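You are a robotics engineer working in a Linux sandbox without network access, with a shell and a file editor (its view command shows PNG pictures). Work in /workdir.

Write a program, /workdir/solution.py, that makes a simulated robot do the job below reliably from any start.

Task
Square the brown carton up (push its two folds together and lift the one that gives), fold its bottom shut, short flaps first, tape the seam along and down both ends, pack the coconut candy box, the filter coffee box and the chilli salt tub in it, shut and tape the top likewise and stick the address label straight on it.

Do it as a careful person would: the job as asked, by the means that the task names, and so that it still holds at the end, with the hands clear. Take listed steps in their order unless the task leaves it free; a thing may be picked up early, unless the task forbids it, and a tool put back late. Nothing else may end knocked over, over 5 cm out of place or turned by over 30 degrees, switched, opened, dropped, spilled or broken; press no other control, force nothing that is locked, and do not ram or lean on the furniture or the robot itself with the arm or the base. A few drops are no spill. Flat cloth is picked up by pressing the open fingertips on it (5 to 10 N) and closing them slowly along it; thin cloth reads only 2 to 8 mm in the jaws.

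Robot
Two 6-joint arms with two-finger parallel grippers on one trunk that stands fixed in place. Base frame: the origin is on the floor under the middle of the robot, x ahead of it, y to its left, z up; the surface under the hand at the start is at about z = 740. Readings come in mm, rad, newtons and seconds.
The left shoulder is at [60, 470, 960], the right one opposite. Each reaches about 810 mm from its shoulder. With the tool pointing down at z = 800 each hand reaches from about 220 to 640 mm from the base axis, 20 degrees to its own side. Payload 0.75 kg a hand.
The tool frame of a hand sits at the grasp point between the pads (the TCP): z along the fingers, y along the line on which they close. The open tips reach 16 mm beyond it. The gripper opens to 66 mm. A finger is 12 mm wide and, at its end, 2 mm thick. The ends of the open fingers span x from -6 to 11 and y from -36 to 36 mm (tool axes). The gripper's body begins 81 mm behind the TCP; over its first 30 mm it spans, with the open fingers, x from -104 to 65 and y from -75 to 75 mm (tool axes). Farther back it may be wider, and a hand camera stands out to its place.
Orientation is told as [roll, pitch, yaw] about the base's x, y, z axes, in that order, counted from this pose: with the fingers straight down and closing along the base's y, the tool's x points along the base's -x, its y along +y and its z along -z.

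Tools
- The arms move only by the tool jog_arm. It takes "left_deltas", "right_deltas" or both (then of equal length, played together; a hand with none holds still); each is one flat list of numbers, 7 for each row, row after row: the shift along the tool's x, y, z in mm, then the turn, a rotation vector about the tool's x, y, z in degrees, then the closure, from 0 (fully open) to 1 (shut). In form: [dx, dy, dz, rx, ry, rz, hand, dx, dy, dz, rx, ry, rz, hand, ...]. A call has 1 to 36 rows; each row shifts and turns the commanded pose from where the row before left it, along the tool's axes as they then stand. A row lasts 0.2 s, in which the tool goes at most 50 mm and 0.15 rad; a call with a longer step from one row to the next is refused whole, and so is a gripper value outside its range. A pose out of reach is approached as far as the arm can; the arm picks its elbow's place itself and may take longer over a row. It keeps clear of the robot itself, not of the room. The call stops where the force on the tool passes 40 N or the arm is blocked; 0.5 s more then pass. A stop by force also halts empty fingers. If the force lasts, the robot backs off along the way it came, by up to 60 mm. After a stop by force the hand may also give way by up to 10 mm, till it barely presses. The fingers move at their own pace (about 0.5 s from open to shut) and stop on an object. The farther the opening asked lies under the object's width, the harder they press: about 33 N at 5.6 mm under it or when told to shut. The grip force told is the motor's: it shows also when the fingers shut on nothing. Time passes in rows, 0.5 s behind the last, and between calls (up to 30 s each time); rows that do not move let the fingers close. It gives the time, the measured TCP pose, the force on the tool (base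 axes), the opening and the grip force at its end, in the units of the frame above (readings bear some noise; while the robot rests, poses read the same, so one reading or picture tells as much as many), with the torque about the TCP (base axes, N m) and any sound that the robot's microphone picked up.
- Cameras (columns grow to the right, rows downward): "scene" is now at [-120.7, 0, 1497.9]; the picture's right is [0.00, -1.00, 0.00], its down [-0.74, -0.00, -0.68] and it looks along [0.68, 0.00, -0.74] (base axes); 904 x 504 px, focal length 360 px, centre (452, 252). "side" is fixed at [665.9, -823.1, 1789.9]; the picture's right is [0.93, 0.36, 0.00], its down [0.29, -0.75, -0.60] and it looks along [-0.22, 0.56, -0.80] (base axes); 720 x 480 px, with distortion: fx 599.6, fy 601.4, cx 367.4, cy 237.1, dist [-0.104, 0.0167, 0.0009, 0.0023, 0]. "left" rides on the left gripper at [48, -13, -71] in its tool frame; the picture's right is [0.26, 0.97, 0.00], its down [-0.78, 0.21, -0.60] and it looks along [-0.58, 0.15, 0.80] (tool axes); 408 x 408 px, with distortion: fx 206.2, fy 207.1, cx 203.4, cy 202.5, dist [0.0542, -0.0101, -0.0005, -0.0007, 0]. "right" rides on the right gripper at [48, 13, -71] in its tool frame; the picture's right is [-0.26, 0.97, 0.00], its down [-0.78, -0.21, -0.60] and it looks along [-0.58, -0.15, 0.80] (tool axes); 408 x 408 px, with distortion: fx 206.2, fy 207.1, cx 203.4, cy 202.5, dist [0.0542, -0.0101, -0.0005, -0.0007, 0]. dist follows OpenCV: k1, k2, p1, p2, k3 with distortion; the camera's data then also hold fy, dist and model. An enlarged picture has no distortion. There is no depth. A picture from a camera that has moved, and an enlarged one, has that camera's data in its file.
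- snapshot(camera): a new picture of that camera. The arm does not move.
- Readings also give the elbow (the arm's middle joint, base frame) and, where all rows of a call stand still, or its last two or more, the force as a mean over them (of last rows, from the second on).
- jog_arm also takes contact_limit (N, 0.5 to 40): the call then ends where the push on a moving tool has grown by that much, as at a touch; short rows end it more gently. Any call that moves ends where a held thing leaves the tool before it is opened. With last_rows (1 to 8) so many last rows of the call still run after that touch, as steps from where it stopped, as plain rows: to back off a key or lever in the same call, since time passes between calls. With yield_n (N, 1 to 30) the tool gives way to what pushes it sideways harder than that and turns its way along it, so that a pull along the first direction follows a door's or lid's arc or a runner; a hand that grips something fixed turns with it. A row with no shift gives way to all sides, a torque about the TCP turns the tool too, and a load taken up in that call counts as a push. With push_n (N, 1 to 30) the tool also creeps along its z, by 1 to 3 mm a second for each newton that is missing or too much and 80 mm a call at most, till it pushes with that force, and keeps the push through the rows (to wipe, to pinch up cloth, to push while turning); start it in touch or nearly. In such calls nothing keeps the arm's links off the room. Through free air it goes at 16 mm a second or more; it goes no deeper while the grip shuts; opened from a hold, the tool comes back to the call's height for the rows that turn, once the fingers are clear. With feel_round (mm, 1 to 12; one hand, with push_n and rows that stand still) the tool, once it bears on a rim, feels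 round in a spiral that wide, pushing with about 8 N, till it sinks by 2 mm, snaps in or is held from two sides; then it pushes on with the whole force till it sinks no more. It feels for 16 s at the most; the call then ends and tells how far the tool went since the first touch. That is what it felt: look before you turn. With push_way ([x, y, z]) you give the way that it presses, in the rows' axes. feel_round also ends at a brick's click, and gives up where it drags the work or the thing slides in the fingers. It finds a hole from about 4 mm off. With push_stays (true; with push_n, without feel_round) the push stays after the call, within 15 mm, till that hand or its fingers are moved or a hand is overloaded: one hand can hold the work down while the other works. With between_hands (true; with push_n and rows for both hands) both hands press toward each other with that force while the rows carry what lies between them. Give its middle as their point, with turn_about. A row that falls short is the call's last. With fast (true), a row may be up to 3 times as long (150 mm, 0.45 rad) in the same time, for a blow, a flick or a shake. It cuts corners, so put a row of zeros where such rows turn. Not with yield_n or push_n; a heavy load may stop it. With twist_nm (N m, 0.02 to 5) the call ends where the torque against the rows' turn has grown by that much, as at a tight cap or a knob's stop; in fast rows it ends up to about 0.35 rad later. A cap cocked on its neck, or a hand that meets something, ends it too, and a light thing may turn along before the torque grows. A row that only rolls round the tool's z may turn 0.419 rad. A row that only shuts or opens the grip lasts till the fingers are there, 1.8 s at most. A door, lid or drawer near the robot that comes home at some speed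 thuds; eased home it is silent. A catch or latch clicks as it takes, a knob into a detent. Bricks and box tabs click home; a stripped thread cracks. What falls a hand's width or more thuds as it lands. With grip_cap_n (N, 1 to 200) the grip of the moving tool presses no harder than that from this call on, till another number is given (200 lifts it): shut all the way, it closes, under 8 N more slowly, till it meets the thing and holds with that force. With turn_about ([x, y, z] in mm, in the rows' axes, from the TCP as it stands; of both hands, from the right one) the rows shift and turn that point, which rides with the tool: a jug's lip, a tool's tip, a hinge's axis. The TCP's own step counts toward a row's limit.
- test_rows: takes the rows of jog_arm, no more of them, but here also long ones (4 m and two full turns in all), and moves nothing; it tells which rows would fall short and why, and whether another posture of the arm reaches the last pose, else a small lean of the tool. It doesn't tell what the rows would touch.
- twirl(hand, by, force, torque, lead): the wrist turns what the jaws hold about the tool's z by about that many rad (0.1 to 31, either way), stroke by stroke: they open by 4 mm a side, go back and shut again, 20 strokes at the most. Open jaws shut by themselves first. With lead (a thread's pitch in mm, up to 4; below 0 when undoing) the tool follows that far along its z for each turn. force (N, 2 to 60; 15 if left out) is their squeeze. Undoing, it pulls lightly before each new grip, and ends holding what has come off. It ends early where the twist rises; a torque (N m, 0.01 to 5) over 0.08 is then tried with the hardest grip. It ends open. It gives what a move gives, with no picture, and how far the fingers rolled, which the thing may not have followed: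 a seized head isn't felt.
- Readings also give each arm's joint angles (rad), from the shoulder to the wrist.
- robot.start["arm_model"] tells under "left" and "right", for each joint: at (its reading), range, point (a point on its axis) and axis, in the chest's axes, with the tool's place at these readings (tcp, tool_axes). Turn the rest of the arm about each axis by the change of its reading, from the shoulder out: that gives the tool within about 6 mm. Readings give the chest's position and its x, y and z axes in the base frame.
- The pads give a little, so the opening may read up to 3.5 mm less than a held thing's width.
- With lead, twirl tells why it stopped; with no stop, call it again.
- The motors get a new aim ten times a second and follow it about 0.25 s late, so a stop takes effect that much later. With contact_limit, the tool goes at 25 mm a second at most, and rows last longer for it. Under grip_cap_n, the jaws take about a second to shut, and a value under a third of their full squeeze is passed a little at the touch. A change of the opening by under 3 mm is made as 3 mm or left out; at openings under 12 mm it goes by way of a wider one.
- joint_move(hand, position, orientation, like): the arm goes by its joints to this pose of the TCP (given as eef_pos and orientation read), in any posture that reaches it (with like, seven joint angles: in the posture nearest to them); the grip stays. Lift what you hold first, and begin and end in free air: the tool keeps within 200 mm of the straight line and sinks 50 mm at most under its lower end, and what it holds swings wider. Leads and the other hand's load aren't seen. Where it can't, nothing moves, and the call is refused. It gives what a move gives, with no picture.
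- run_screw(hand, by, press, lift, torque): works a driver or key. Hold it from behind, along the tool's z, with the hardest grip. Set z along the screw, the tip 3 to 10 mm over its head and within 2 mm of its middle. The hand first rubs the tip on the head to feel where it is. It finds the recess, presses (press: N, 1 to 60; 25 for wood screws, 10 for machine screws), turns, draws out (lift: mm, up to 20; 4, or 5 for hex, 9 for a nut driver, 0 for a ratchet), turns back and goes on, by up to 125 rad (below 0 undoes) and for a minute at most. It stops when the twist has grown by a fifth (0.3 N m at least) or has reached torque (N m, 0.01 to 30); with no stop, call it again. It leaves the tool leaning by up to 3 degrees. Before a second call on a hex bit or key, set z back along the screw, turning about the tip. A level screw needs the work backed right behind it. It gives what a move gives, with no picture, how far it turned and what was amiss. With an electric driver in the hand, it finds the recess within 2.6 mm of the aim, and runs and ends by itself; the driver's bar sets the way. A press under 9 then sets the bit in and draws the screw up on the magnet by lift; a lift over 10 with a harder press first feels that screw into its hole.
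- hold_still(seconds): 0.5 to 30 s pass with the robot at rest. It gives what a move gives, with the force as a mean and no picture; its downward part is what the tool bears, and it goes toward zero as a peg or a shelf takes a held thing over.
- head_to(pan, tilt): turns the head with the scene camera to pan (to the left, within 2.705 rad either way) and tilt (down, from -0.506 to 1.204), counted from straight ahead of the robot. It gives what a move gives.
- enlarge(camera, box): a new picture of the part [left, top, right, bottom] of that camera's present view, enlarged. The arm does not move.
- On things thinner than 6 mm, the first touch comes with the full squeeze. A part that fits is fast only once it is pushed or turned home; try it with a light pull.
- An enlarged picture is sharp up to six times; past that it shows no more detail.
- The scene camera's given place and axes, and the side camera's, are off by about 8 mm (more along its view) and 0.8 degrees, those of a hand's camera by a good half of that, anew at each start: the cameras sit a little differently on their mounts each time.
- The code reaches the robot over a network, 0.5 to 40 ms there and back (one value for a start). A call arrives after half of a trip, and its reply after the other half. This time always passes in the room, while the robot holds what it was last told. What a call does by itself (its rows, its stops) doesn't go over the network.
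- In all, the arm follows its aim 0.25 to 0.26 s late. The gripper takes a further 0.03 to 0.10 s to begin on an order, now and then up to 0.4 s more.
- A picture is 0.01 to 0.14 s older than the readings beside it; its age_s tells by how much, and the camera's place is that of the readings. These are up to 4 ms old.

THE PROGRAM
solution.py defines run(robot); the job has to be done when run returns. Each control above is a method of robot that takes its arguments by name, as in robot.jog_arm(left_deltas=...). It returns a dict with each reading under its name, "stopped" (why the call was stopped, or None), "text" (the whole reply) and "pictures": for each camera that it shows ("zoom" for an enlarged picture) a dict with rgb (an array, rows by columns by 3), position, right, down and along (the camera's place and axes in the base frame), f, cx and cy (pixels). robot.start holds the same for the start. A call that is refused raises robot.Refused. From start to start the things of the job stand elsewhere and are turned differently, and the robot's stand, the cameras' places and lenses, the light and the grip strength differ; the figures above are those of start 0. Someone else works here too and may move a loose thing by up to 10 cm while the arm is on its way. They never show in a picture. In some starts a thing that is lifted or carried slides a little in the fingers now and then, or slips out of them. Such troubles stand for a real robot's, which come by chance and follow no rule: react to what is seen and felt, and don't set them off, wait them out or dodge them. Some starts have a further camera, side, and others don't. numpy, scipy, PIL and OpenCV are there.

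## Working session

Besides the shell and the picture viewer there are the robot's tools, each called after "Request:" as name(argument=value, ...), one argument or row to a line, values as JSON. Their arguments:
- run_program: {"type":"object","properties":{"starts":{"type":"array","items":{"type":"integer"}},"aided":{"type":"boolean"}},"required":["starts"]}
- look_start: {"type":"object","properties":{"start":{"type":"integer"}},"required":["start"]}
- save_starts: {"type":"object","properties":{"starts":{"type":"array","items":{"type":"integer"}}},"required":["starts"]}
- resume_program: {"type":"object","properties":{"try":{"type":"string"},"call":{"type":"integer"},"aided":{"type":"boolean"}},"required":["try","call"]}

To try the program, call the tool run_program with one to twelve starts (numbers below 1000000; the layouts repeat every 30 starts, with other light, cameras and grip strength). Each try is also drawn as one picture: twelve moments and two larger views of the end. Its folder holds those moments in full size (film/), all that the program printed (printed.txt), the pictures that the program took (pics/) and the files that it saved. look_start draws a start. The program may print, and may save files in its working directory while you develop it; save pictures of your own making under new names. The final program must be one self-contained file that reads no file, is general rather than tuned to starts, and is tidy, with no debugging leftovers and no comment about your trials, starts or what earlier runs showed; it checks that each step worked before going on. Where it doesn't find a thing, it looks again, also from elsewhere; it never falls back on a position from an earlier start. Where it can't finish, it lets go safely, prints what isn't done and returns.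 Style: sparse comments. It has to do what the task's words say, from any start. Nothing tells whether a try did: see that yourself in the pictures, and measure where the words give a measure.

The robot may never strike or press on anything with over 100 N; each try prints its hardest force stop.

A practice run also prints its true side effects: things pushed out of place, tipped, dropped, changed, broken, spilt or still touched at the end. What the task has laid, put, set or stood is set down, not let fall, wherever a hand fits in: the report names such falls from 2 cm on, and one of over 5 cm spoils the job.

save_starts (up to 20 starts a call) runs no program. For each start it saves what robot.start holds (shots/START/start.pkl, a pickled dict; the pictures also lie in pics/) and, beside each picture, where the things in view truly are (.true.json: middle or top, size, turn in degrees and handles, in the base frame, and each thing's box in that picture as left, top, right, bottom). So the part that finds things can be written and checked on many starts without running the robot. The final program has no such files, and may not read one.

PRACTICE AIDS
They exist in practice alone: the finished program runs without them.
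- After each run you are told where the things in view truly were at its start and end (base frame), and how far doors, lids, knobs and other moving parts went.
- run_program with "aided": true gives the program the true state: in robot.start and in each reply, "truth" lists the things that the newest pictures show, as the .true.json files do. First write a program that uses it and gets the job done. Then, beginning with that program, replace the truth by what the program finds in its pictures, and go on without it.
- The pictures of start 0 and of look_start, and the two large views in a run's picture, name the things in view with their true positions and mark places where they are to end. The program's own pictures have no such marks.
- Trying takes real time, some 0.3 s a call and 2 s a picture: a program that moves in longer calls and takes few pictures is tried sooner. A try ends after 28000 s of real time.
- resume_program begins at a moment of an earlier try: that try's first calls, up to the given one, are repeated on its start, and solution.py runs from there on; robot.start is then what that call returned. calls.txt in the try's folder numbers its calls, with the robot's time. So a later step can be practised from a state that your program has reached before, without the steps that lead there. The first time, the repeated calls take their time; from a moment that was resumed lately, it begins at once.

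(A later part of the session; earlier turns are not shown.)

```bash
cd /workdir && cat src/a_geom.py src/b_robot.py
```

```text
"""Erects a carton, tapes its bottom, packs three goods, tapes its top and labels it.

Lengths are in mm, forces in N, angles in degrees except for joints.
"""
import math
import re
from collections import namedtuple
from contextlib import contextmanager

import cv2
import numpy as np
from scipy.optimize import least_squares
from scipy.spatial.transform import Rotation


class Failed(Exception):
    """A step did not work."""


# ---------------------------------------------------------------- geometry

X, Y, Z = np.eye(3)
ZERO = np.zeros(3)
DEG = math.pi / 180
DOWN = np.diag([-1., 1., -1.])


def vec(*a):
    return np.array(a, float)


def norm(v):
    return float(np.linalg.norm(v))


def unit(v):
    return v / norm(v)


def sin(a):
    return math.sin(a * DEG)


def cos(a):
    return math.cos(a * DEG)


def heading(v):
    return math.atan2(v[1], v[0]) / DEG


def wrap(a, period=360):
    return (a + period / 2) % period - period / 2


def rot(v):
    return cv2.Rodrigues(np.asarray(v, float).reshape(3, 1))[0]


def rotvec(R):
    return Rotation.from_matrix(R).as_rotvec()


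def Rx(a):
    return rot(X * a * DEG)


def Ry(a):
    return rot(Y * a * DEG)


def Rz(a):
    return rot(Z * a * DEG)


def frame(z, x):
    z = unit(z)
    x = unit(x - z * (x @ z))
    return np.column_stack([x, np.cross(z, x), z])


def aimed(azimuth, dip):
    """Tool axes with the fingers pointing that way and closing on a level line."""
    return Rz(azimuth) @ Ry(dip - 90) @ DOWN


def cuboid(xs, ys, zs):
    return np.array([(x, y, z) for x in xs for y in ys for z in zs], float)


def cylinder(x, y, radius, zs):
    return np.array([(x + radius * cos(a), y + radius * sin(a), z) for a in range(0, 360, 15) for z in zs])


# ---------------------------------------------------------------- arm model

SHOULDER = {'left': vec(60, 470, 960), 'right': vec(60, -470, 960)}
JOINT_SIGN = {'left': vec(-1, 1, 1, -1, 1, -1), 'right': np.ones(6)}
LOW = vec(-3.054, -1.815, .4, -3.054, -1.832, -3.054)
HIGH = vec(3.054, 1.221, 3.106, 3.054, 2.199, 3.054)
STIFFNESS = vec(80, 250, 220, 50, 60, 22)
UPPER, FOREARM, HAND = vec(59.55, 0, 300), 300, 200
PARKED = vec(0, -.35, 1.6)
TIP = vec(3, 0, 16)
OPEN = 66


def chain(side, q):
    """TCP, tool axes, elbow and wrist."""
    R = rot(Z * q[0]) @ rot(Y * q[1])
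    elbow = SHOULDER[side] + R @ UPPER
    R = R @ rot(Y * q[2])
    wrist = elbow + R[:, 2] * FOREARM
    R = R @ rot(Z * q[3]) @ rot(Y * q[4]) @ rot(Z * q[5])
    return wrist + R[:, 2] * HAND, R, elbow, wrist


def postures(side, p, R):
    """Joints for both ways of bending the wrist; none if out of reach."""
    w = p - R[:, 2] * HAND - SHOULDER[side]
    upper, crook = norm(UPPER), math.atan2(UPPER[0], UPPER[2])
    c = (w @ w - upper ** 2 - FOREARM ** 2) / (2 * FOREARM * upper)
    if abs(c) > 1:
        return []
    bend = math.acos(c)
    q0, q2 = math.atan2(w[1], w[0]), bend + crook
    q1 = math.atan2(math.hypot(w[0], w[1]), w[2]) - math.atan2(FOREARM * math.sin(bend), upper + FOREARM * c) - crook
    M = (rot(Z * q0) @ rot(Y * (q1 + q2))).T @ R
    q4 = math.acos(np.clip(M[2, 2], -1, 1))
    return [vec(q0, q1, q2, math.atan2(s * M[1, 2], s * M[0, 2]), s * q4, math.atan2(s * M[2, 1], -s * M[2, 0]))
            for s in (1, -1)]


def nearest_posture(side, p, R, q):
    options = [q + wrap(o - q, 2 * math.pi) for o in postures(side, p, R)]
    return min(options, key=lambda o: np.abs(o - q).sum(), default=None)


def torques(side, q, point, force):
    """Joint torques (N m) of a force that acts at a point of the tool."""
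    p, R, elbow, wrist = chain(side, q)
    A = rot(Z * q[0])
    B = A @ rot(Y * (q[1] + q[2]))
    axes = np.array([Z, A[:, 1], A[:, 1], B[:, 2], (B @ rot(Z * q[3]))[:, 1], R[:, 2]])
    pivots = np.array([SHOULDER[side]] * 2 + [elbow] + [wrist] * 3)
    return np.cross(axes, p + R @ point - pivots) @ force / 1000


def lag(side, q, sense):
    """How far gravity and friction keep the soft joints from their aim."""
    wrist, hand = (torques(side, q, -Z * back, -Z) for back in (HAND, HAND / 2))
    upper = .6 * (chain(side, q)[2] - SHOULDER[side]) @ rot(Z * q[0])[:, 0] / 1000 + .5 * wrist[1] + hand[1]
    sag = vec(0, 21.4 * upper, 28.6 * (.3 * wrist[2] + hand[2]), 83.7 * hand[3], 39.3 * hand[4], 0)
    return (sag - sense * vec(4.7, .8 + 14.3 * abs(upper), 8.3, 3.7, 2.3, 6.1)) / 1000


# ---------------------------------------------------------------- motion

class Way(namedtuple('Way', 'P R gap F', defaults=(None, None, None, ZERO))):
    """A waypoint: place of the working point, tool axes, opening and force to exert."""

    def moved(self, shift):
        return self._replace(P=self.P + shift)

    def backed(self, by):
        return self.moved(-by * self.R[:, 2])

    def pushing(self, force):
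        return self._replace(F=force)

    def opened(self, gap):
        return self._replace(gap=gap)

    def after(self, last):
        return Way(*(old if new is None else new for new, old in zip(self, last)))

    def towards(self, end, rows):
        turn = rotvec(self.R.T @ end.R)
        return [Way(self.P + (end.P - self.P) * u, self.R @ rot(turn * u), end.gap, self.F + (end.F - self.F) * u)
                for u in np.arange(1, rows + 1) / rows]


def raised(ways, by):
    return [way.moved(Z * by) for way in ways]


class Arm:
    """One arm, in calibrated coordinates: `zero` is what its joint readings lack, `mount` what its base's place lacks."""

    def __init__(self, rig, side, reply):
        self.rig, self.side = rig, side
        self.outward = Y if side == 'left' else -Y
        self.zero, self.mount, self.sense = np.zeros(6), ZERO, np.zeros(6)
        self.point, self.load = TIP, (ZERO, ZERO)
        self.goal, self.held = Way(gap=OPEN), None
        self.table_colour = find_table_colour(reply['pictures'][side]['rgb'])
        self.read(reply)
        self.resync()

    def read(self, reply):
        self.motors = np.delete(vec(*reply[self.side + '_joint angles']), 2) * JOINT_SIGN[self.side]
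        self.told = (vec(*reply[self.side + '_eef_pos']),
                     Rotation.from_euler('xyz', reply[self.side + '_orientation']).as_matrix() @ DOWN)
        self.gap = reply[self.side + '_grip_width']

    def way_at(self, q):
        p, R = chain(self.side, q)[:2]
        return Way(p + self.mount + R @ self.point, R, self.goal.gap)

    def tcp(self, way):
        return way.P - way.R @ self.point - self.mount, way.R

    @property
    def now(self):
        return self.way_at(self.motors + self.zero)

    def resync(self):
        self.sent, self.plan, self.goal = self.told, self.motors + self.zero, self.now

    def work_with(self, point):
        self.goal = self.goal.moved(self.goal.R @ (point - self.point))
        self.point = point

    def rows_to(self, start, end, step, turn):
        shift = max(norm(end.P - start.P), norm(end.P - start.P - (end.R - start.R) @ self.point))
        return max(1, math.ceil(max(shift / step, norm(rotvec(start.R.T @ end.R)) / turn, norm(end.F - start.F) / min(4, .4 * step))))

    def room(self, q, ways):
        """The least room (rad) that the joints keep on the way from q through the waypoints."""
        least, last = 1, self.way_at(q)
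        for way in ways:
            way = way.after(last)
            for w in last.towards(way, self.rows_to(last, way, 20, .07)):
                following = nearest_posture(self.side, *self.tcp(w), q)
                if following is None:
                    return -9
                least = min(least, (following - LOW).min(), (HIGH - following).min(), .7 - np.abs(following - q).max())
                q = following
            last = way
        return least

    def best_posture(self, ways):
        options = [(self.room(q, ways), q) for q in postures(self.side, *self.tcp(ways[0]))]
        return max(options, key=lambda o: min(o[0], .3) + .02 * (o[1][4] > 0), default=(-9, None))

    def joints(self, way, q):
        q = nearest_posture(self.side, *self.tcp(way), q)
        if q is None or (q < LOW - .03).any() or (q > HIGH).any():
            raise Failed(f'the {self.side} arm cannot reach {way.P.round()}')
        return q

    def row(self, way):
        """The next jog row; its aim leads the waypoint by what the soft joints will yield."""
        q = self.joints(way, self.plan)
        self.sense = np.clip(self.sense + (q - self.plan) / .01, -1, 1)
        self.plan, self.goal = q, way
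        effort = torques(self.side, q, self.point, way.F) + torques(self.side, q, *self.load)
        p, R = chain(self.side, q - self.zero - lag(self.side, q, self.sense) + effort / STIFFNESS)[:2]
        p0, R0 = self.sent
        shift, turn = R0.T @ (p - p0), rotvec(R0.T @ R)
        shift, turn = shift / max(1, norm(shift) / 49.5), turn / max(1, norm(turn) / .148)
        self.sent = p0 + R0 @ shift, R0 @ rot(turn)
        return [float(v) for v in (*shift, *turn / DEG, 1 - way.gap / OPEN)]

    def look(self):
        """A picture of the hand's camera, placed by the calibrated joints."""
        picture = self.rig.call('enlarge', camera=self.side, box=[0, 0, 408, 408])['pictures']['zoom']
        sight = Sight(picture, np.zeros(6), self.table_colour)
        (p, R), now = self.told, self.now
        turn = now.R @ R.T
        sight.origin, sight.axes = now.P - now.R @ self.point + turn @ (sight.origin - p), sight.axes @ turn.T
        return sight

    def go(self, *ways, **options):
        self.rig.play({self: ways}, **options)

    def shift(self, by, **options):
        self.go(Way(self.goal.P + by), **options)

    def grip(self, gap, **options):
        self.held = None
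        self.go(self.goal.opened(gap), hold=3, **options)

    def mind(self, name):
        """From now on, notice if the fingers close further."""
        self.held = name, self.gap - 8

    def check_hold(self):
        if self.held and self.gap < self.held[1]:
            (name, _), self.held = self.held, None
            raise Failed(f'the {name} has slipped out of the fingers')

    def jump(self, q, splits=2):
        """Go to a posture by the joints, in halves if the whole move is refused."""
        p, R = chain(self.side, q - self.zero)[:2]
        try:
            reply = self.rig.call('joint_move', hand=self.side, position=p.tolist(),
                                  orientation=Rotation.from_matrix(R @ DOWN).as_euler('xyz').tolist(),
                                  like=np.insert((q - self.zero) * JOINT_SIGN[self.side], 2, 0).tolist())
        except Failed:
            print('refused', self.side, self.plan, q, splits)  # DEV
            if not splits:
                raise
            self.jump((self.plan + q) / 2, splits - 1)
            return self.jump(q, splits - 1)
        if reply['stopped']:
            self.resync()
            raise Failed(f'the {self.side} arm was stopped: {reply["stopped"]}')
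        self.sense = np.clip(self.sense + (q - self.plan) / .01, -1, 1)
        self.sent, self.plan, self.goal = (p, R), q, self.way_at(q)

    @property
    def parked(self):
        return np.abs(self.plan[:3] - PARKED).max() < .05

    def withdraw(self):
        """Stop pressing, draw the empty hand back and up, and park it."""
        self.load = ZERO, ZERO
        self.work_with(TIP)
        if self.parked:
            return
        here = self.now
        for back, up in ((30, 110), (60, 50), (80, 0), (0, 40)):
            way = here.backed(back).moved(Z * up)
            if self.room(self.plan, [here, way]) > 0:
                self.go(here, way, step=20)
                break
        else:
            self.rig.call('jog_arm', **{self.side + '_deltas': [0, 0, -20, 0, 0, 0, 1 - here.gap / OPEN] * 4})
            self.resync()
        self.park()

    def park(self):
        if not self.parked:
            self.jump(np.r_[PARKED, self.plan[3:]])

    def enter(self, ways):
        """Come from the parking place to the first waypoint, in a posture that can follow the others."""
        room, q = self.best_posture(ways)
        if room < 0:
            raise Failed(f'the {self.side} arm has no way through {[w.P.round().tolist() for w in ways]}')
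        self.park()
        self.jump(np.r_[PARKED, q[3:]])
        self.jump(q)
        self.go(ways[0])


class Rig:
    """Both arms and the cameras."""

    def __init__(self, robot):
        self.robot = robot
        self.left, self.right = self.arms = [Arm(self, side, robot.start) for side in ('left', 'right')]
        self.camera_error = np.zeros(6)
        self.wide = self.table_colour = None

    def call(self, tool, **arguments):
        try:
            reply = getattr(self.robot, tool)(**arguments)
        except self.robot.Refused as refusal:
            raise Failed(f'{tool} was refused: {refusal}') from None
        if 'left_eef_pos' in reply:
            for arm in self.arms:
                arm.read(reply)
        return reply

    def wait(self, seconds):
        self.call('hold_still', seconds=seconds)

    def play(self, paths, step=34, turn=.12, hold=0, **options):
        """Move the arms through equally many waypoints each, at most `step` and `turn` a row."""
        arms, rows = list(paths), []
        last, qs = [arm.goal for arm in arms], [arm.plan for arm in arms]
        for ends in zip(*paths.values()):
            ends = [way.after(old) for way, old in zip(ends, last)]
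            count = max(arm.rows_to(old, way, step, turn) for arm, old, way in zip(arms, last, ends))
            for ways in zip(*[old.towards(way, count) for old, way in zip(last, ends)]):
                following = [arm.joints(way, q) for arm, way, q in zip(arms, ways, qs)]
                parts = 1 + int(np.abs(np.subtract(following, qs)).max() / .22)
                rows += zip(*[old.towards(way, parts) for old, way in zip(last, ways)])
                last, qs = ways, following
        rows += [rows[-1]] * hold
        for _ in range(4 + len(rows) // 36):
            reply = self.call('jog_arm', **options, **{
                arm.side + '_deltas': [v for ways in rows[:36] for v in arm.row(ways[i])] for i, arm in enumerate(arms)})
            short = re.search(r'as far as the arm can: row (\d+)', reply['text'])
            stop = reply['stopped'] or (short and short.group(0))
            lost = stop and 'left the tool' in stop
            if lost and any(arm.held for arm in arms):
                self.wait(1)
            for arm in arms * bool(stop):
                arm.resync()
            for arm in arms:
                arm.check_hold()
            done = stop and re.search(r'row (\d+)', stop)
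            if stop and not (done and (short or lost)):
                break
            rows = rows[min(int(done.group(1)), len(rows) - 1) if stop else 36:]
            if not rows:
                return
        raise Failed(stop)

    def settle(self, *arms):
        """Let the pressing hands go on until they bear on something with just their force."""
        for _ in range(8):
            misses = [unit(arm.goal.F) * ((arm.now.P - arm.goal.P) @ unit(arm.goal.F)) for arm in arms]
            if max(map(norm, misses)) < 1.5:
                break
            self.play({arm: [arm.goal.moved(miss)] for arm, miss in zip(arms, misses)})

    def both(self, *pairs, **options):
        self.play(dict(zip(self.arms, zip(*pairs))), **options)

    def enter(self, pairs):
        for arm, ways in zip(self.arms, zip(*pairs)):
            arm.enter(ways)

    def park(self):
        for arm in self.arms:
            arm.park()

    def withdraw(self):
        for arm in self.arms:
            arm.withdraw()

    def face(self, pan, tilt):
        self.call('head_to', pan=pan, tilt=tilt)
        self.wide = Sight(self.call('snapshot', camera='scene')['pictures']['scene'], self.camera_error)

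    def look(self, P, height):
        """An enlarged scene picture about a place, `height` mm high there."""
        wide = self.wide
        rows, columns = wide.rgb.shape[:2]
        half = vec(columns / rows, 1) * height * wide.scale(P) / 2
        u = wide.project(P)
        box = np.r_[np.maximum(u - half, 0), np.minimum(u + half, (columns, rows))]
        picture = self.call('enlarge', camera='scene', box=[int(v) for v in box])['pictures']['zoom']
        return Sight(picture, self.camera_error, self.table_colour)
```

```bash
cd /workdir && cat src/c_vision.py src/d_start.py
```

```text
# ---------------------------------------------------------------- shapes

TABLE, WORK_Y = 740, -220
HALF_LENGTH, HALF_WIDTH, BOARD, FLAP = 110, 80, 3, 80
LONG_HINGE, SHORT_HINGE = 51, 47
STRAIGHT, SHUT = (0, 0, 0, 0), (90, 90, 90, 90)

GUN_HEIGHT = 769
GRIP, ROLLER = vec(-85, -17, 0), vec(140, -50, 0)
GUN_HANDLE = cuboid((-153, -23), (-28, -6), (-16, 16))
GUN_ROLL = cylinder(35, 9, 54, (-24, 24))
GUN_DISC = cylinder(35, 9, 33, (24,))
GUN_RESTS = (np.eye(3), GUN_HEIGHT), (Rx(180), 766), (Ry(-21) @ Rx(-90), 789), (Ry(56) @ Rx(-90), 827)

LABEL_HEIGHT = 815
LABEL = cuboid((-57, 57), (-38, 38), (0,))

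Good = namedtuple('Good', 'name colour length width height axis')
CANDY = Good('coconut candy box', 'green', 110, 50, 34, None)
COFFEE = Good('filter coffee box', 'red', 90, 52, 40, None)
TUB = Good('chilli salt tub', 'card', 54, 54, 46, 'z')
GOODS = CANDY, TUB, COFFEE

HAND_BODY = np.vstack([cuboid((-37, 20), range(-75, 76, 30), (-75, -97)), cuboid((-100, -70), (-22, 22), (-94,)),
                       cuboid((-113, 60), (-22, 22), (-117,)), cuboid((60,), (0,), (-75,)), cuboid((-35, 35), (-35, 35), (-140, -200))])
FINGER_SECTIONS = (0, 6, 2, 16), (-4, 9, 7, 6), (-8, 12, 12, -4), (-17, 20, 22, -27), (-27, 27, 26, -50)


class Pose(namedtuple('Pose', 'P R')):
    def at(self, x, y, z):
        return self.P + self.R @ vec(x, y, z)

    def place(self, points):
        return self.P + points @ self.R.T

    @property
    def yaw(self):
        return heading(self.R[:, 1]) - 90


def on_its_side(good):
    return good._replace(width=good.height, height=good.width, axis=good.axis and 'y')


def good_shape(good):
    x, y, z = (vec(-.5, .5) * size for size in good[2:5])
    if good.axis == 'z':
        return cylinder(0, 0, x[1], z)
    return cylinder(0, 0, x[1], y) @ Rx(90) if good.axis else cuboid(x, y, z)


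def carton_shape(corner, upper, lower):
    """The panels of the carton: y along its length, z along the tube; flaps in the order far, left, near, right."""
    across = vec(sin(corner), -cos(corner), 0) * HALF_WIDTH
    corners = [across - Y * HALF_LENGTH, across + Y * HALF_LENGTH, Y * HALF_LENGTH - across, -Y * HALF_LENGTH - across]
    panels = []
    for i, hinge in enumerate((LONG_HINGE, SHORT_HINGE) * 2):
        a, b = corners[i], corners[(i + 1) % 4]
        along = unit(b - a)
        out = vec(along[1], -along[0], 0)
        edge = np.array([a - along * 2, b + along * 2])
        panels.append(np.vstack([edge + Z * z + out * t for z in (hinge, -hinge) for t in (0, BOARD)]))
        edge = np.array([a + along * 2, b - along * 2])
        for up, fold in ((Z, upper[i]), (-Z, lower[i])):
            way, face = up * cos(fold) - out * sin(fold), out * cos(fold) + up * sin(fold)
            panels.append(np.vstack([edge + up * hinge + way * r + face * t for r in (0, FLAP) for t in (0, BOARD)]))
    return np.array(panels)


def lying_shape(x, y, yaw, corner, tilt=0):
    """The carton on its side, by the middle of the wall that it lies on; tilt lifts it about its left fold."""
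    R = Rz(yaw) @ Rx(-tilt)
    fold = vec(x, y, TABLE + BOARD) + Rz(yaw) @ Y * HALF_LENGTH
    centre = fold + R @ vec(0, -HALF_LENGTH - HALF_WIDTH * cos(corner), HALF_WIDTH * sin(corner))
    return Pose(centre, R @ Ry(-90)).place(carton_shape(corner, STRAIGHT, STRAIGHT))


def hand_points(way):
    fingers = [cuboid((back, front), vec(-1, 1) * (way.gap / 2 + thick), (z,)) for back, front, thick, z in FINGER_SECTIONS]
    return Pose(way.P - way.R @ TIP, way.R).place(np.vstack([*fingers, HAND_BODY]))


def clearance(points, blocks):
    """How near the points come to the blocks (pose, half sizes)."""
    beyond = [np.abs((points - pose.P) @ pose.R) - half for pose, half in blocks]
    return min((np.linalg.norm(np.maximum(d, 0), axis=1) + np.minimum(d.max(1), 0)).min() for d in beyond)


def finger_shape(side, gap, length=1., margin=0.):
    tip = cuboid((-margin, 6 + margin), (-margin, 1 + margin), (16 + margin,))
    root = cuboid((-9 - margin, 14 + margin), (-margin, 9.5 + margin), (-8,))
    return (np.vstack([tip, tip + (root - tip) * length]) + Y * gap / 2) * vec(1, side, 1)


# ---------------------------------------------------------------- vision

def find_table_colour(rgb):
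    """The table is the bluest thing in view."""
    logs = np.log(cv2.GaussianBlur(rgb.astype(np.float32), (0, 0), 1.5) + 4).reshape(-1, 3)
    logs = logs[logs[:, 2] > np.percentile(logs[:, 2], 80) - .6]
    blue = logs[:, 2] - logs[:, 0]
    return np.median(logs[blue > np.percentile(blue, 97) - .15], 0)


class Sight:
    """A picture with its camera; colours are judged against the blue of the table."""

    def __init__(self, picture, error, table_colour=None):
        self.rgb, self.picture = picture['rgb'], picture
        self.focal, self.centre = picture['f'], vec(picture['cx'], picture['cy'])
        self.table_colour, self.classes = table_colour, None
        self.correct(error)

    def correct(self, error):
        axes = np.array([self.picture[k] for k in ('right', 'down', 'along')], float)
        self.origin, self.axes = vec(*self.picture['position']) + error[:3] @ axes, rot(error[3:]) @ axes

    def project(self, P):
        d = (P - self.origin) @ self.axes.T
        return self.centre + self.focal * d[..., :2] / d[..., 2:]

    def scale(self, P):
        return self.focal / ((P - self.origin) @ self.axes[2])

    def ground(self, u, z):
        ray = np.concatenate([(u - self.centre) / self.focal, np.ones_like(u[..., :1])], -1) @ self.axes
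        return self.origin + ray * (z - self.origin[2]) / ray[..., 2:]

    def colour(self, *names):
        if self.classes is None:
            logs = np.log(cv2.GaussianBlur(self.rgb.astype(np.float32), (0, 0), .8) + 4)
            r, light, b = np.moveaxis(logs - self.table_colour, -1, 0)
            r, b = r - light, b - light
            red = (r > .55) & (b > np.interp(r, (.55, .72, 1.4), (-.42, -.7, -1.04)))
            white = (self.rgb.min(2) > 235) | (light > .25) & (b - r < -.28) & (r > .08) & (r < .4) & (b > -.36)
            card = ~red & ((r > .36) & (b < np.where(light > -.5, -.45, -.64)) | (light > .15) & (r > .15) & (b < -.36))
            self.classes = {'table': ~white & (b - r > -.28) & (b > -.25) & (r > -.2), 'green': (r < .02) & (b < -.42),
                            'red': red, 'white': white, 'card': card, 'orange': card & (r > .74) & (b < -.95),
                            'warm': r + b / 2 > .3}
        return np.any([self.classes[name] for name in names], 0)

    def tint(self, points):
        """The median hue about these points, whatever the light's strength."""
        u = self.project(points).astype(np.float32)[None]
        logs = np.log(cv2.remap(self.rgb, u[..., 0], u[..., 1], cv2.INTER_LINEAR)[0] + 4.)
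        return np.median(logs[:, ::2] - logs[:, 1:2], 0)

    def blobs(self, mask, z, least):
        """Patches of at least that many mm2 at height z, largest first: (area, points on that plane)."""
        mask = cv2.morphologyEx(mask.astype(np.uint8), cv2.MORPH_OPEN, np.ones((3, 3)))
        found = []
        for contour in cv2.findContours(mask, cv2.RETR_EXTERNAL, cv2.CHAIN_APPROX_NONE)[0]:
            points = self.ground(contour[:, 0].astype(float), z)
            area = cv2.contourArea(points[:, :2].astype(np.float32))
            if area > least:
                found.append((area, points))
        return sorted(found, key=lambda blob: -blob[0])

    def draw(self, parts, size=None, corner=0, zoom=1):
        """The silhouette of convex parts, in the picture or in a window of it."""
        mask = np.zeros(size or self.rgb.shape[:2], np.uint8)
        for part in parts:
            u = (self.project(part) - corner) * zoom
            cv2.fillConvexPoly(mask, cv2.convexHull((u * 16).astype(np.int32)), 1, cv2.LINE_8, 4)
        return mask.astype(np.float32)

    def share(self, parts, *names):
        """Which part of the silhouette has one of these colours."""
        mask = self.draw(parts)
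        return float((mask * self.colour(*names)).sum() / max(mask.sum(), 1))

    def explained(self, parts, name):
        """Which part of the patches of that colour that it overlaps the silhouette covers."""
        mask = cv2.dilate(self.draw(parts), np.ones((7, 7))) > 0
        patches = cv2.connectedComponents(cv2.erode(self.colour(name).astype(np.uint8), np.ones((5, 5))))[1]
        return float(mask[np.isin(patches, patches[mask]) & (patches > 0)].sum()) / max(np.isin(patches, patches[mask & (patches > 0)]).sum(), 1)

    def fit(self, layers, starts, steps, rounds=5, doubt=None):
        """Find the parameters for which the silhouettes cover most of their own colours and least of others.

        layers: (parameters -> convex parts, own colours, other colours). doubt: how far the parameters may
        lie from the start. Gives the parameters and how well they fit, 1 at best.
        """
        u = self.project(np.vstack([part for shape, _, _ in layers for s in starts for part in shape(*s)]))
        margin = 20 + .15 * np.ptp(u, axis=0).max()
        corner, end = (np.clip(bound, 0, self.rgb.shape[1::-1]) for bound in (u.min(0) - margin, u.max(0) + margin))
        extent = np.maximum(end - corner, 20)
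        zoom = 360 / math.sqrt(extent.prod())
        size = tuple(int(n) for n in extent * zoom)
        weights = [cv2.warpAffine(self.colour(*own).astype(np.float32) - self.colour(*other),
                                  np.c_[np.eye(2), -corner] * zoom, size).ravel() for _, own, other in layers]

        def masks(x):
            return [self.draw(shape(*x), size[::-1], corner, zoom).ravel() for shape, _, _ in layers]

        def gain(x, start):
            total = sum(m @ w for m, w in zip(masks(x), weights))
            return total if doubt is None else total - 20 * (((x - start) / doubt) ** 2).sum()

        def climb(x, start, steps, rounds):
            best, moves = gain(x, start), list(np.diag(steps))
            for _ in range(rounds):
                for _ in range(12):
                    origin = x
                    for move in moves + [None]:
                        move = x - origin if move is None else move
                        for sign in (1, -1):
                            while move.any() and (value := gain(x + sign * move, start)) > best:
                                x, best = x + sign * move, value
                    if x is origin:
                        break
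                moves = [move / 2 for move in moves]
            return best, x, start

        steps = vec(*steps)
        rough = sorted((climb(vec(*s), vec(*s), steps, 1) for s in starts), key=lambda o: -o[0])
        x = max((climb(x, start, steps / 2, rounds - 1) for _, x, start in rough[:3]), key=lambda o: o[0])[1]
        right, known, area = np.sum([(m @ w, m @ np.abs(w), m.sum()) for m, w in zip(masks(x), weights)], 0)
        return x, float(right / max(known, .3 * area, 1))

    def fingertips(self, way, reach):
        """Where the two fingertips of a hand at about `way` show: (side, pixel) for those seen clearly."""
        hand = Pose(way.P - way.R @ TIP, way.R)
        bright = cv2.GaussianBlur(self.rgb, (0, 0), 1).max(2).astype(np.float32)
        levels = vec(.5, .62, .74, .86) * min(np.percentile(bright, 70), 170)
        scale = self.scale(way.P)
        n, span = int(36 * scale), int(reach * scale)
        scores, expected = [], []
        for side in (1, -1):
            u = self.project(hand.at(TIP[0], side * way.gap / 2, TIP[2]))
            finger, halo, longer = (self.draw([hand.place(finger_shape(side, way.gap, *size))], (2 * n + 1,) * 2, u - n)
                                    for size in ((1, 0), (.9, 3.5), (1.8, 0)))
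            halo *= 1 - longer
            patch = cv2.getRectSubPix(bright, (2 * (n + span) + 1,) * 2, tuple(u))
            darks = [1 / (1 + np.exp((patch - float(level)) / 6)) for level in levels]
            scores.append(np.max([cv2.matchTemplate(dark, finger / finger.sum() - halo / halo.sum(), cv2.TM_CCORR) for dark in darks], 0))
            expected.append(u)
        slack = np.ones((int(8 * scale) | 1,) * 2, np.uint8)
        near = np.zeros_like(scores[0])
        near[cv2.minMaxLoc(sum(cv2.dilate(s, slack) for s in scores))[3][::-1]] = 1
        peaks = [cv2.minMaxLoc(s * cv2.dilate(near, slack)) for s in scores]
        return [(side, u + peak[3] - span) for side, u, peak in zip((1, -1), expected, peaks) if peak[1] > .78]


def middle(points):
    return vec(*cv2.minAreaRect(points[:, :2].astype(np.float32))[0])


def find_lying(sight, guess, free):
    """The carton on its side: x, y, yaw, corner angle, tilt; `free` says which of them are sought."""
    def filled(x):
        full = vec(*guess[0])
        full[free] = x
        full[3] = np.clip(full[3], 0, 137)
        return full

    def shape(*x):
        return lying_shape(*filled(x))

    x, quality = sight.fit([(shape, ['card'], ['table'])], [vec(*g)[free] for g in guess], vec(8, 8, 4, 6, 3)[free],
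                           doubt=vec(30, 30, 4, 90, 90)[free])
    print(f'q{quality:.2f} e{sight.explained(shape(*x), "card"):.2f}', end=' ')  # DEV
    if quality < .9 or sight.explained(shape(*x), 'card') < .8:
        raise Failed('the carton is not seen lying on the table')
    return filled(x)


def find_flat(sight):
    for _, points in sight.blobs(sight.colour('card'), TABLE + 9, 40000):
        x, y = middle(points)
        guess = [(*(vec(x, y, 0) + Rz(yaw) @ Y * HALF_WIDTH)[:2], yaw, 2, 0) for yaw in (-50, -25, 0, 25, 50)]
        return find_lying(sight, guess, [0, 1, 2])[:3]
    raise Failed('the flat carton is not seen')


def fit_good(sight, good, starts, floor, others):
    def pose(x, y, yaw):
        return Pose(vec(x, y, floor + good.height / 2), Rz(yaw))

    layer = lambda *x: [pose(*x).place(good_shape(good))], [good.colour], others
    x, quality = sight.fit([layer], starts, (4, 4, 8 * (good.axis != 'z')))
    return pose(*x), quality


def find_good(sight, good, ignored):
    """The good as it stands or lies, and its pose."""
    hidden = cv2.dilate(sight.draw(ignored), np.ones((11, 11))) > 0
    mask = cv2.morphologyEx((sight.colour(good.colour) & ~hidden).astype(np.uint8), cv2.MORPH_CLOSE, np.ones((5, 5)))
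    options = []
    for area, outline in sight.blobs(mask, TABLE + good.height / 2, .4 * good.length * good.width):
        if area > 3 * good.length * good.width or good.axis and sight.share([outline], 'orange') < .03:
            continue
        patch = sight.draw([outline])
        for form, bonus in ((good, 0), (on_its_side(good), -.1)):
            starts = [(*middle(outline), yaw) for yaw in range(0, 180, 180 if form.axis == 'z' else 30)]
            pose, quality = fit_good(sight, form, starts, TABLE, ['table'])
            drawn = sight.draw([pose.place(good_shape(form))])
            common = (patch * drawn).sum()
            options.append((quality * common / patch.sum() * (common / drawn.sum()) ** .4 + bonus, form, pose))
    quality, form, pose = max(options, key=lambda o: o[0], default=(0, None, None))
    print('good', good.colour, vec(*[o[0] for o in options]).round(2), end=' ')  # DEV
    if quality < .72:
        raise Failed(f'the {good.name} is not seen')
    return form, pose


def find_gun(sight, known=None):
    def pose(x, y, yaw):
        return Pose(vec(x, y, GUN_HEIGHT) - Rz(yaw) @ vec(35, 9, 0), Rz(yaw))

    def layer(part, own, others):
        return lambda *x: [pose(*x).place(part)], own, others

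    layers = [layer(GUN_HANDLE, ['red'], ['table']), layer(GUN_ROLL, ['card', 'red'], ['table']), layer(GUN_DISC, ['red'], ['card'])]
    guesses = [[(*middle(outline), yaw) for yaw in range(-60, 91, 15)]
               for area, outline in sight.blobs(sight.colour('red'), GUN_HEIGHT + 24, 1500)
               if area < 5000 and sight.share([cylinder(*middle(outline), 52, (GUN_HEIGHT + 24,))], 'card') > .3]
    for starts in guesses + ([[(*known.at(35, 9, 0)[:2], known.yaw)]] if known else []):
        x, quality = sight.fit(layers, starts, (6, 6, 4))
        if quality > .85 and sight.share(layers[0][0](*x), 'red') > .25 and sight.share(layers[1][0](*x), 'card') > .2:
            return pose(*x)
    raise Failed('the tape gun is not seen')


def find_fallen_gun(sight):
    """The gun on its plate, upside down, or on edge with its handle down or up."""
    grip = GUN_HANDLE.mean(0)

    def fitted(rest, height, outline):
        def pose(x, y, yaw):
            R = Rz(yaw) @ rest
            return Pose(vec(x, y, height) - R @ grip * vec(1, 1, 0), R)

        def disc(*x):
            gun = pose(*x)
            return [gun.place(GUN_DISC * vec(1, 1, np.sign((sight.origin - gun.P) @ gun.R[:, 2])))]

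        handle, roll = ((lambda *x, part=part: [pose(*x).place(part)]) for part in (GUN_HANDLE, GUN_ROLL))
        centre = middle(sight.ground(sight.project(outline), height + (rest @ grip)[2]))
        layers = [(handle, ['red'], ['table', 'card']), (roll, ['card', 'red'], ['table']), (disc, ['red'], ['card'])]
        x, quality = sight.fit(layers, [(*centre, yaw) for yaw in range(0, 360, 30)], (6, 6, 6), 4)
        patch, drawn = sight.draw([outline]), sight.draw(handle(*x))
        overlap = (patch * drawn).sum() / np.maximum(patch, drawn).sum()
        return (sight.share(roll(*x), 'card') > .15) * (quality + overlap) / 2, pose(*x)

    options = [fitted(*rest, outline) for area, outline in sight.blobs(sight.colour('red'), GUN_HEIGHT, 2000)
               if area < 9000 and middle(outline)[1] < -120 for rest in GUN_RESTS]
    print('fallen', vec(*[o[0] for o in options]).round(2))  # DEV
    quality, gun = max(options, key=lambda o: o[0], default=(0, None))
    if quality < .62:
        raise Failed('the tape gun is not seen')
    return gun


def find_label(sight, z, wanted):
    mask = cv2.morphologyEx(sight.colour('white').astype(np.uint8), cv2.MORPH_CLOSE, np.ones((7, 7)))
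    for area, outline in sight.blobs(mask, z, 5000):
        centre, size, angle = cv2.minAreaRect(outline[:, :2].astype(np.float32))
        if abs(max(size) - 114) < 14 and abs(min(size) - 76) < 10 and wanted(vec(*centre)):
            return Pose(vec(*centre, z), Rz(wrap(angle + 90 * (size[1] > size[0]), 180)))
    raise Failed('the label is not seen')


def find_table_edge(sight):
    """The x of the table's near edge where the carton is worked on; the blue rim below it shows 20 mm nearer."""
    xs, ys = np.mgrid[150:450:2., -620:350:10.]
    u = sight.project(np.dstack([xs, ys, np.full_like(xs, TABLE)])).astype(np.float32)
    blue = cv2.remap(sight.colour('table').astype(np.uint8), u[..., 0], u[..., 1], cv2.INTER_NEAREST)
    solid = cv2.erode(blue, np.ones((5, 1), np.uint8))
    seen = solid.any(0)
    if seen.sum() < 20:
        raise Failed('the table is not seen')
    lines = [xs[solid.argmax(0), 0][seen] - slope * (ys[0, seen] - WORK_Y) for slope in np.linspace(-.2, .2, 41)]
    edges = max(lines, key=lambda e: (np.abs(e - np.percentile(e, 25)) < 4).sum())
    return float(np.percentile(edges, 25)) + 16


# ---------------------------------------------------------------- finding the bearings

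HEAD = -.06, .87
SHOWING = [(0, .4, 2.8, -.8, -1.5, -.8), (.1, -.2, 2.4, -1.7, -1.3, -.1), (-.1, .5, 1.9, -1.9, -1.5, -.2),
           (.7, .8, 1.3, -1.9, -1.2, .2), (1, .9, 1.1, -1.3, -1, -.1), (1, .7, 1.6, -.7, -.8, .2),
           (1, .9, .8, 1.2, 1, -1.8), (.4, .1, 1.8, .6, 1.6, -1.8)]
EXPECTED_ERROR = np.r_[6, 6, 9, .01, .01, .01, np.tile(np.r_[vec(1.4, .6, .6, 3.5, .9, 3.5) * DEG, 3, 3, 3], 2)]
RESTING = vec(0, 1.2, 0)


def assume(rig, x):
    rig.camera_error, rig.left.zero, rig.left.mount, rig.right.zero, rig.right.mount = np.split(
        x * EXPECTED_ERROR, (6, 12, 15, 21))


def adjust(job):
    """Solve for the camera's mounting and the arms' errors, from the fingertips seen and the table touched."""
    rig = job.rig

    def misses(x):
        assume(rig, x)
        out = []
        for side, motors, gap, picture, finger, pixel in job.sightings:
            arm, sight = getattr(rig, side), Sight(picture, rig.camera_error)
            way = arm.way_at(motors + arm.zero)
            out += list((sight.project(way.P + way.R[:, 1] * finger * gap / 2) - pixel) / sight.scale(way.P))
        for side, motors in job.touches:
            arm = getattr(rig, side)
            way = arm.way_at(motors + arm.zero)
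            out += [way.P[2] - 3 * abs(way.R[2, 0]) - TABLE] * 3
        return np.r_[out, x * .7]

    plans = [arm.plan - arm.zero for arm in rig.arms]
    for loss in ('soft_l1', 'cauchy'):
        job.errors = least_squares(misses, job.errors, loss=loss, f_scale=3, max_nfev=12).x
    spread = np.median(np.abs(misses(job.errors)[:-len(job.errors)]))
    for arm, plan in zip(rig.arms, plans):
        arm.plan = plan + arm.zero
        arm.goal = arm.way_at(arm.plan)
    rig.wide.correct(rig.camera_error)
    print('cal', len(job.sightings), spread.round(2), rig.camera_error[:3].round(1), *[f'{(a.zero / DEG).round(1)} {a.mount.round(1)}' for a in rig.arms]) if job.touches else 0  # DEV
    return spread


def calibrate(job):
    """Show the fingertips to the scene camera in several postures."""
    rig = job.rig
    rig.park()
    rig.face(*HEAD)
    rig.table_colour = find_table_colour(rig.wide.rgb)
    shots = []
    for arm in rig.arms:
        poses = np.array(SHOWING) * JOINT_SIGN[arm.side]
        arm.jump(np.r_[PARKED, poses[0, 3:]])
        for q in poses:
            arm.jump(q)
            shots.append((arm, arm.motors, arm.gap, rig.look(arm.now.P, 280)))
        arm.park()
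        arm.jump(np.r_[PARKED, RESTING])
    for reach in (70, 20, 6):
        job.sightings = []
        for arm, motors, gap, sight in shots:
            sight.correct(rig.camera_error)
            job.sightings += [(arm.side, motors, gap, dict(sight.picture, rgb=None), *tip)
                              for tip in sight.fingertips(arm.way_at(motors + arm.zero).opened(gap), reach)]
        spread = adjust(job) if job.sightings else 9
    if spread > 2 or min(sum(s[0] == arm.side for s in job.sightings) for arm in rig.arms) < 7:
        raise Failed('the fingertips are not seen clearly')


def touch_table(job):
    """Lower both hands until they rest on the table, and correct the arms' heights by that."""
    rig = job.rig
    heights = {arm: [arm.now.P[2]] for arm in rig.arms}
    for _ in range(14):
        rig.play({arm: [arm.goal.moved(-Z * 2.5)] for arm in heights})
        for arm, zs in list(heights.items()):
            zs.append(arm.now.P[2])
            if len(zs) > 3 and zs[-4] - zs[-1] < 2.2:
                job.touches += [(arm.side, arm.motors)] * bool(zs[-1] < TABLE + 8.5)
                print('touch', arm.side, vec(*zs).round(1), 'aim', arm.goal.P[2].round(1), end='; ')  # DEV
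                del heights[arm]
        if not heights:
            return adjust(job)
    raise Failed('the table is not felt')


def search(rig, find, near=None, height=260):
    """Look for a thing about the place where it should be, then everywhere, then with the arms and the head moved."""
    if near is not None:
        try:
            return find(rig.look(near, height))
        except Failed:
            pass
    try:
        return find(rig.look(vec(430, -80, TABLE), 760))
    except Failed:
        pass
    for pan in (.3, -.4):
        rig.face(pan, HEAD[1])
        try:
            return find(rig.look(vec(430, 700 * pan, TABLE), 760))
        except Failed as failure:
            reason = failure
        finally:
            rig.face(*HEAD)
    raise reason


class Job:
    """What is known of the things, and how often the present step has been tried."""

    def __init__(self, rig):
        self.rig, self.left, self.right = rig, rig.left, rig.right
        self.edge = self.work = self.lying = self.box = self.label = None
        self.gun = self.gun_home = self.gun_left = self.carried = None
        self.goods, self.packed, self.sightings, self.touches = {}, [], [], []
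        self.errors = np.zeros(len(EXPECTED_ERROR))
        self.folded, self.taped, self.tries = False, False, 0


def obstacles(job, but=None):
    """Blocks to keep clear of: goods, the label and its feeder, the tape gun and the standing carton."""
    gun, label = job.gun_home, job.label
    blocks = [(pose, vec(*good[2:5]) / 2) for good, pose in job.goods.items() if good != but]
    blocks += [(label, vec(58, 39, 4)), (Pose(label.at(26, 0, -35), label.R), vec(61, 62, 38)),
               (Pose(gun.at(0, -25, 0), gun.R), vec(155, 22, 18))]
    blocks += [(Pose(gun.at(35, 9, 0), Rz(a)), vec(54, 22, 26)) for a in (0, 45, 90, 135)]
    return blocks + [(job.box, vec(88, 118, 135))] * bool(job.box)


def see_flat(job):
    x, y, yaw = search(job.rig, find_flat)
    job.lying = vec(x, y, yaw, 2, 0)
    return Pose(vec(x, y, TABLE), Rz(yaw))


def see_label(job):
    near = job.label and job.label.P
    job.label = search(job.rig, lambda sight: find_label(sight, LABEL_HEIGHT, lambda p: p[1] > -50), near)
    return job.label


def see_goods(job):
    """Look for the goods that are not packed yet."""
    carton = job.box.place(carton_shape(90, STRAIGHT, SHUT)) if job.box else lying_shape(*job.lying)
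    ignored = [*carton, job.gun_home.place(np.vstack([GUN_HANDLE, GUN_ROLL]))]
    known = {good.name: pose.P for good, pose in job.goods.items()}
    job.goods = dict(search(job.rig, lambda sight: find_good(sight, good, ignored), known.get(good.name))
                     for good in GOODS if all(good.name != other.name for other in job.packed))


def survey(job):
    rig = job.rig
    calibrate(job)
    job.edge = search(rig, find_table_edge)
    job.work = vec(np.clip(job.edge + 90, 365, 410), WORK_Y, TABLE)
    job.gun_home = job.gun_left = search(rig, find_gun)
    see_flat(job)
    see_label(job)
    see_goods(job)
    compare(job); print('edge', job.edge)  # DEV
```

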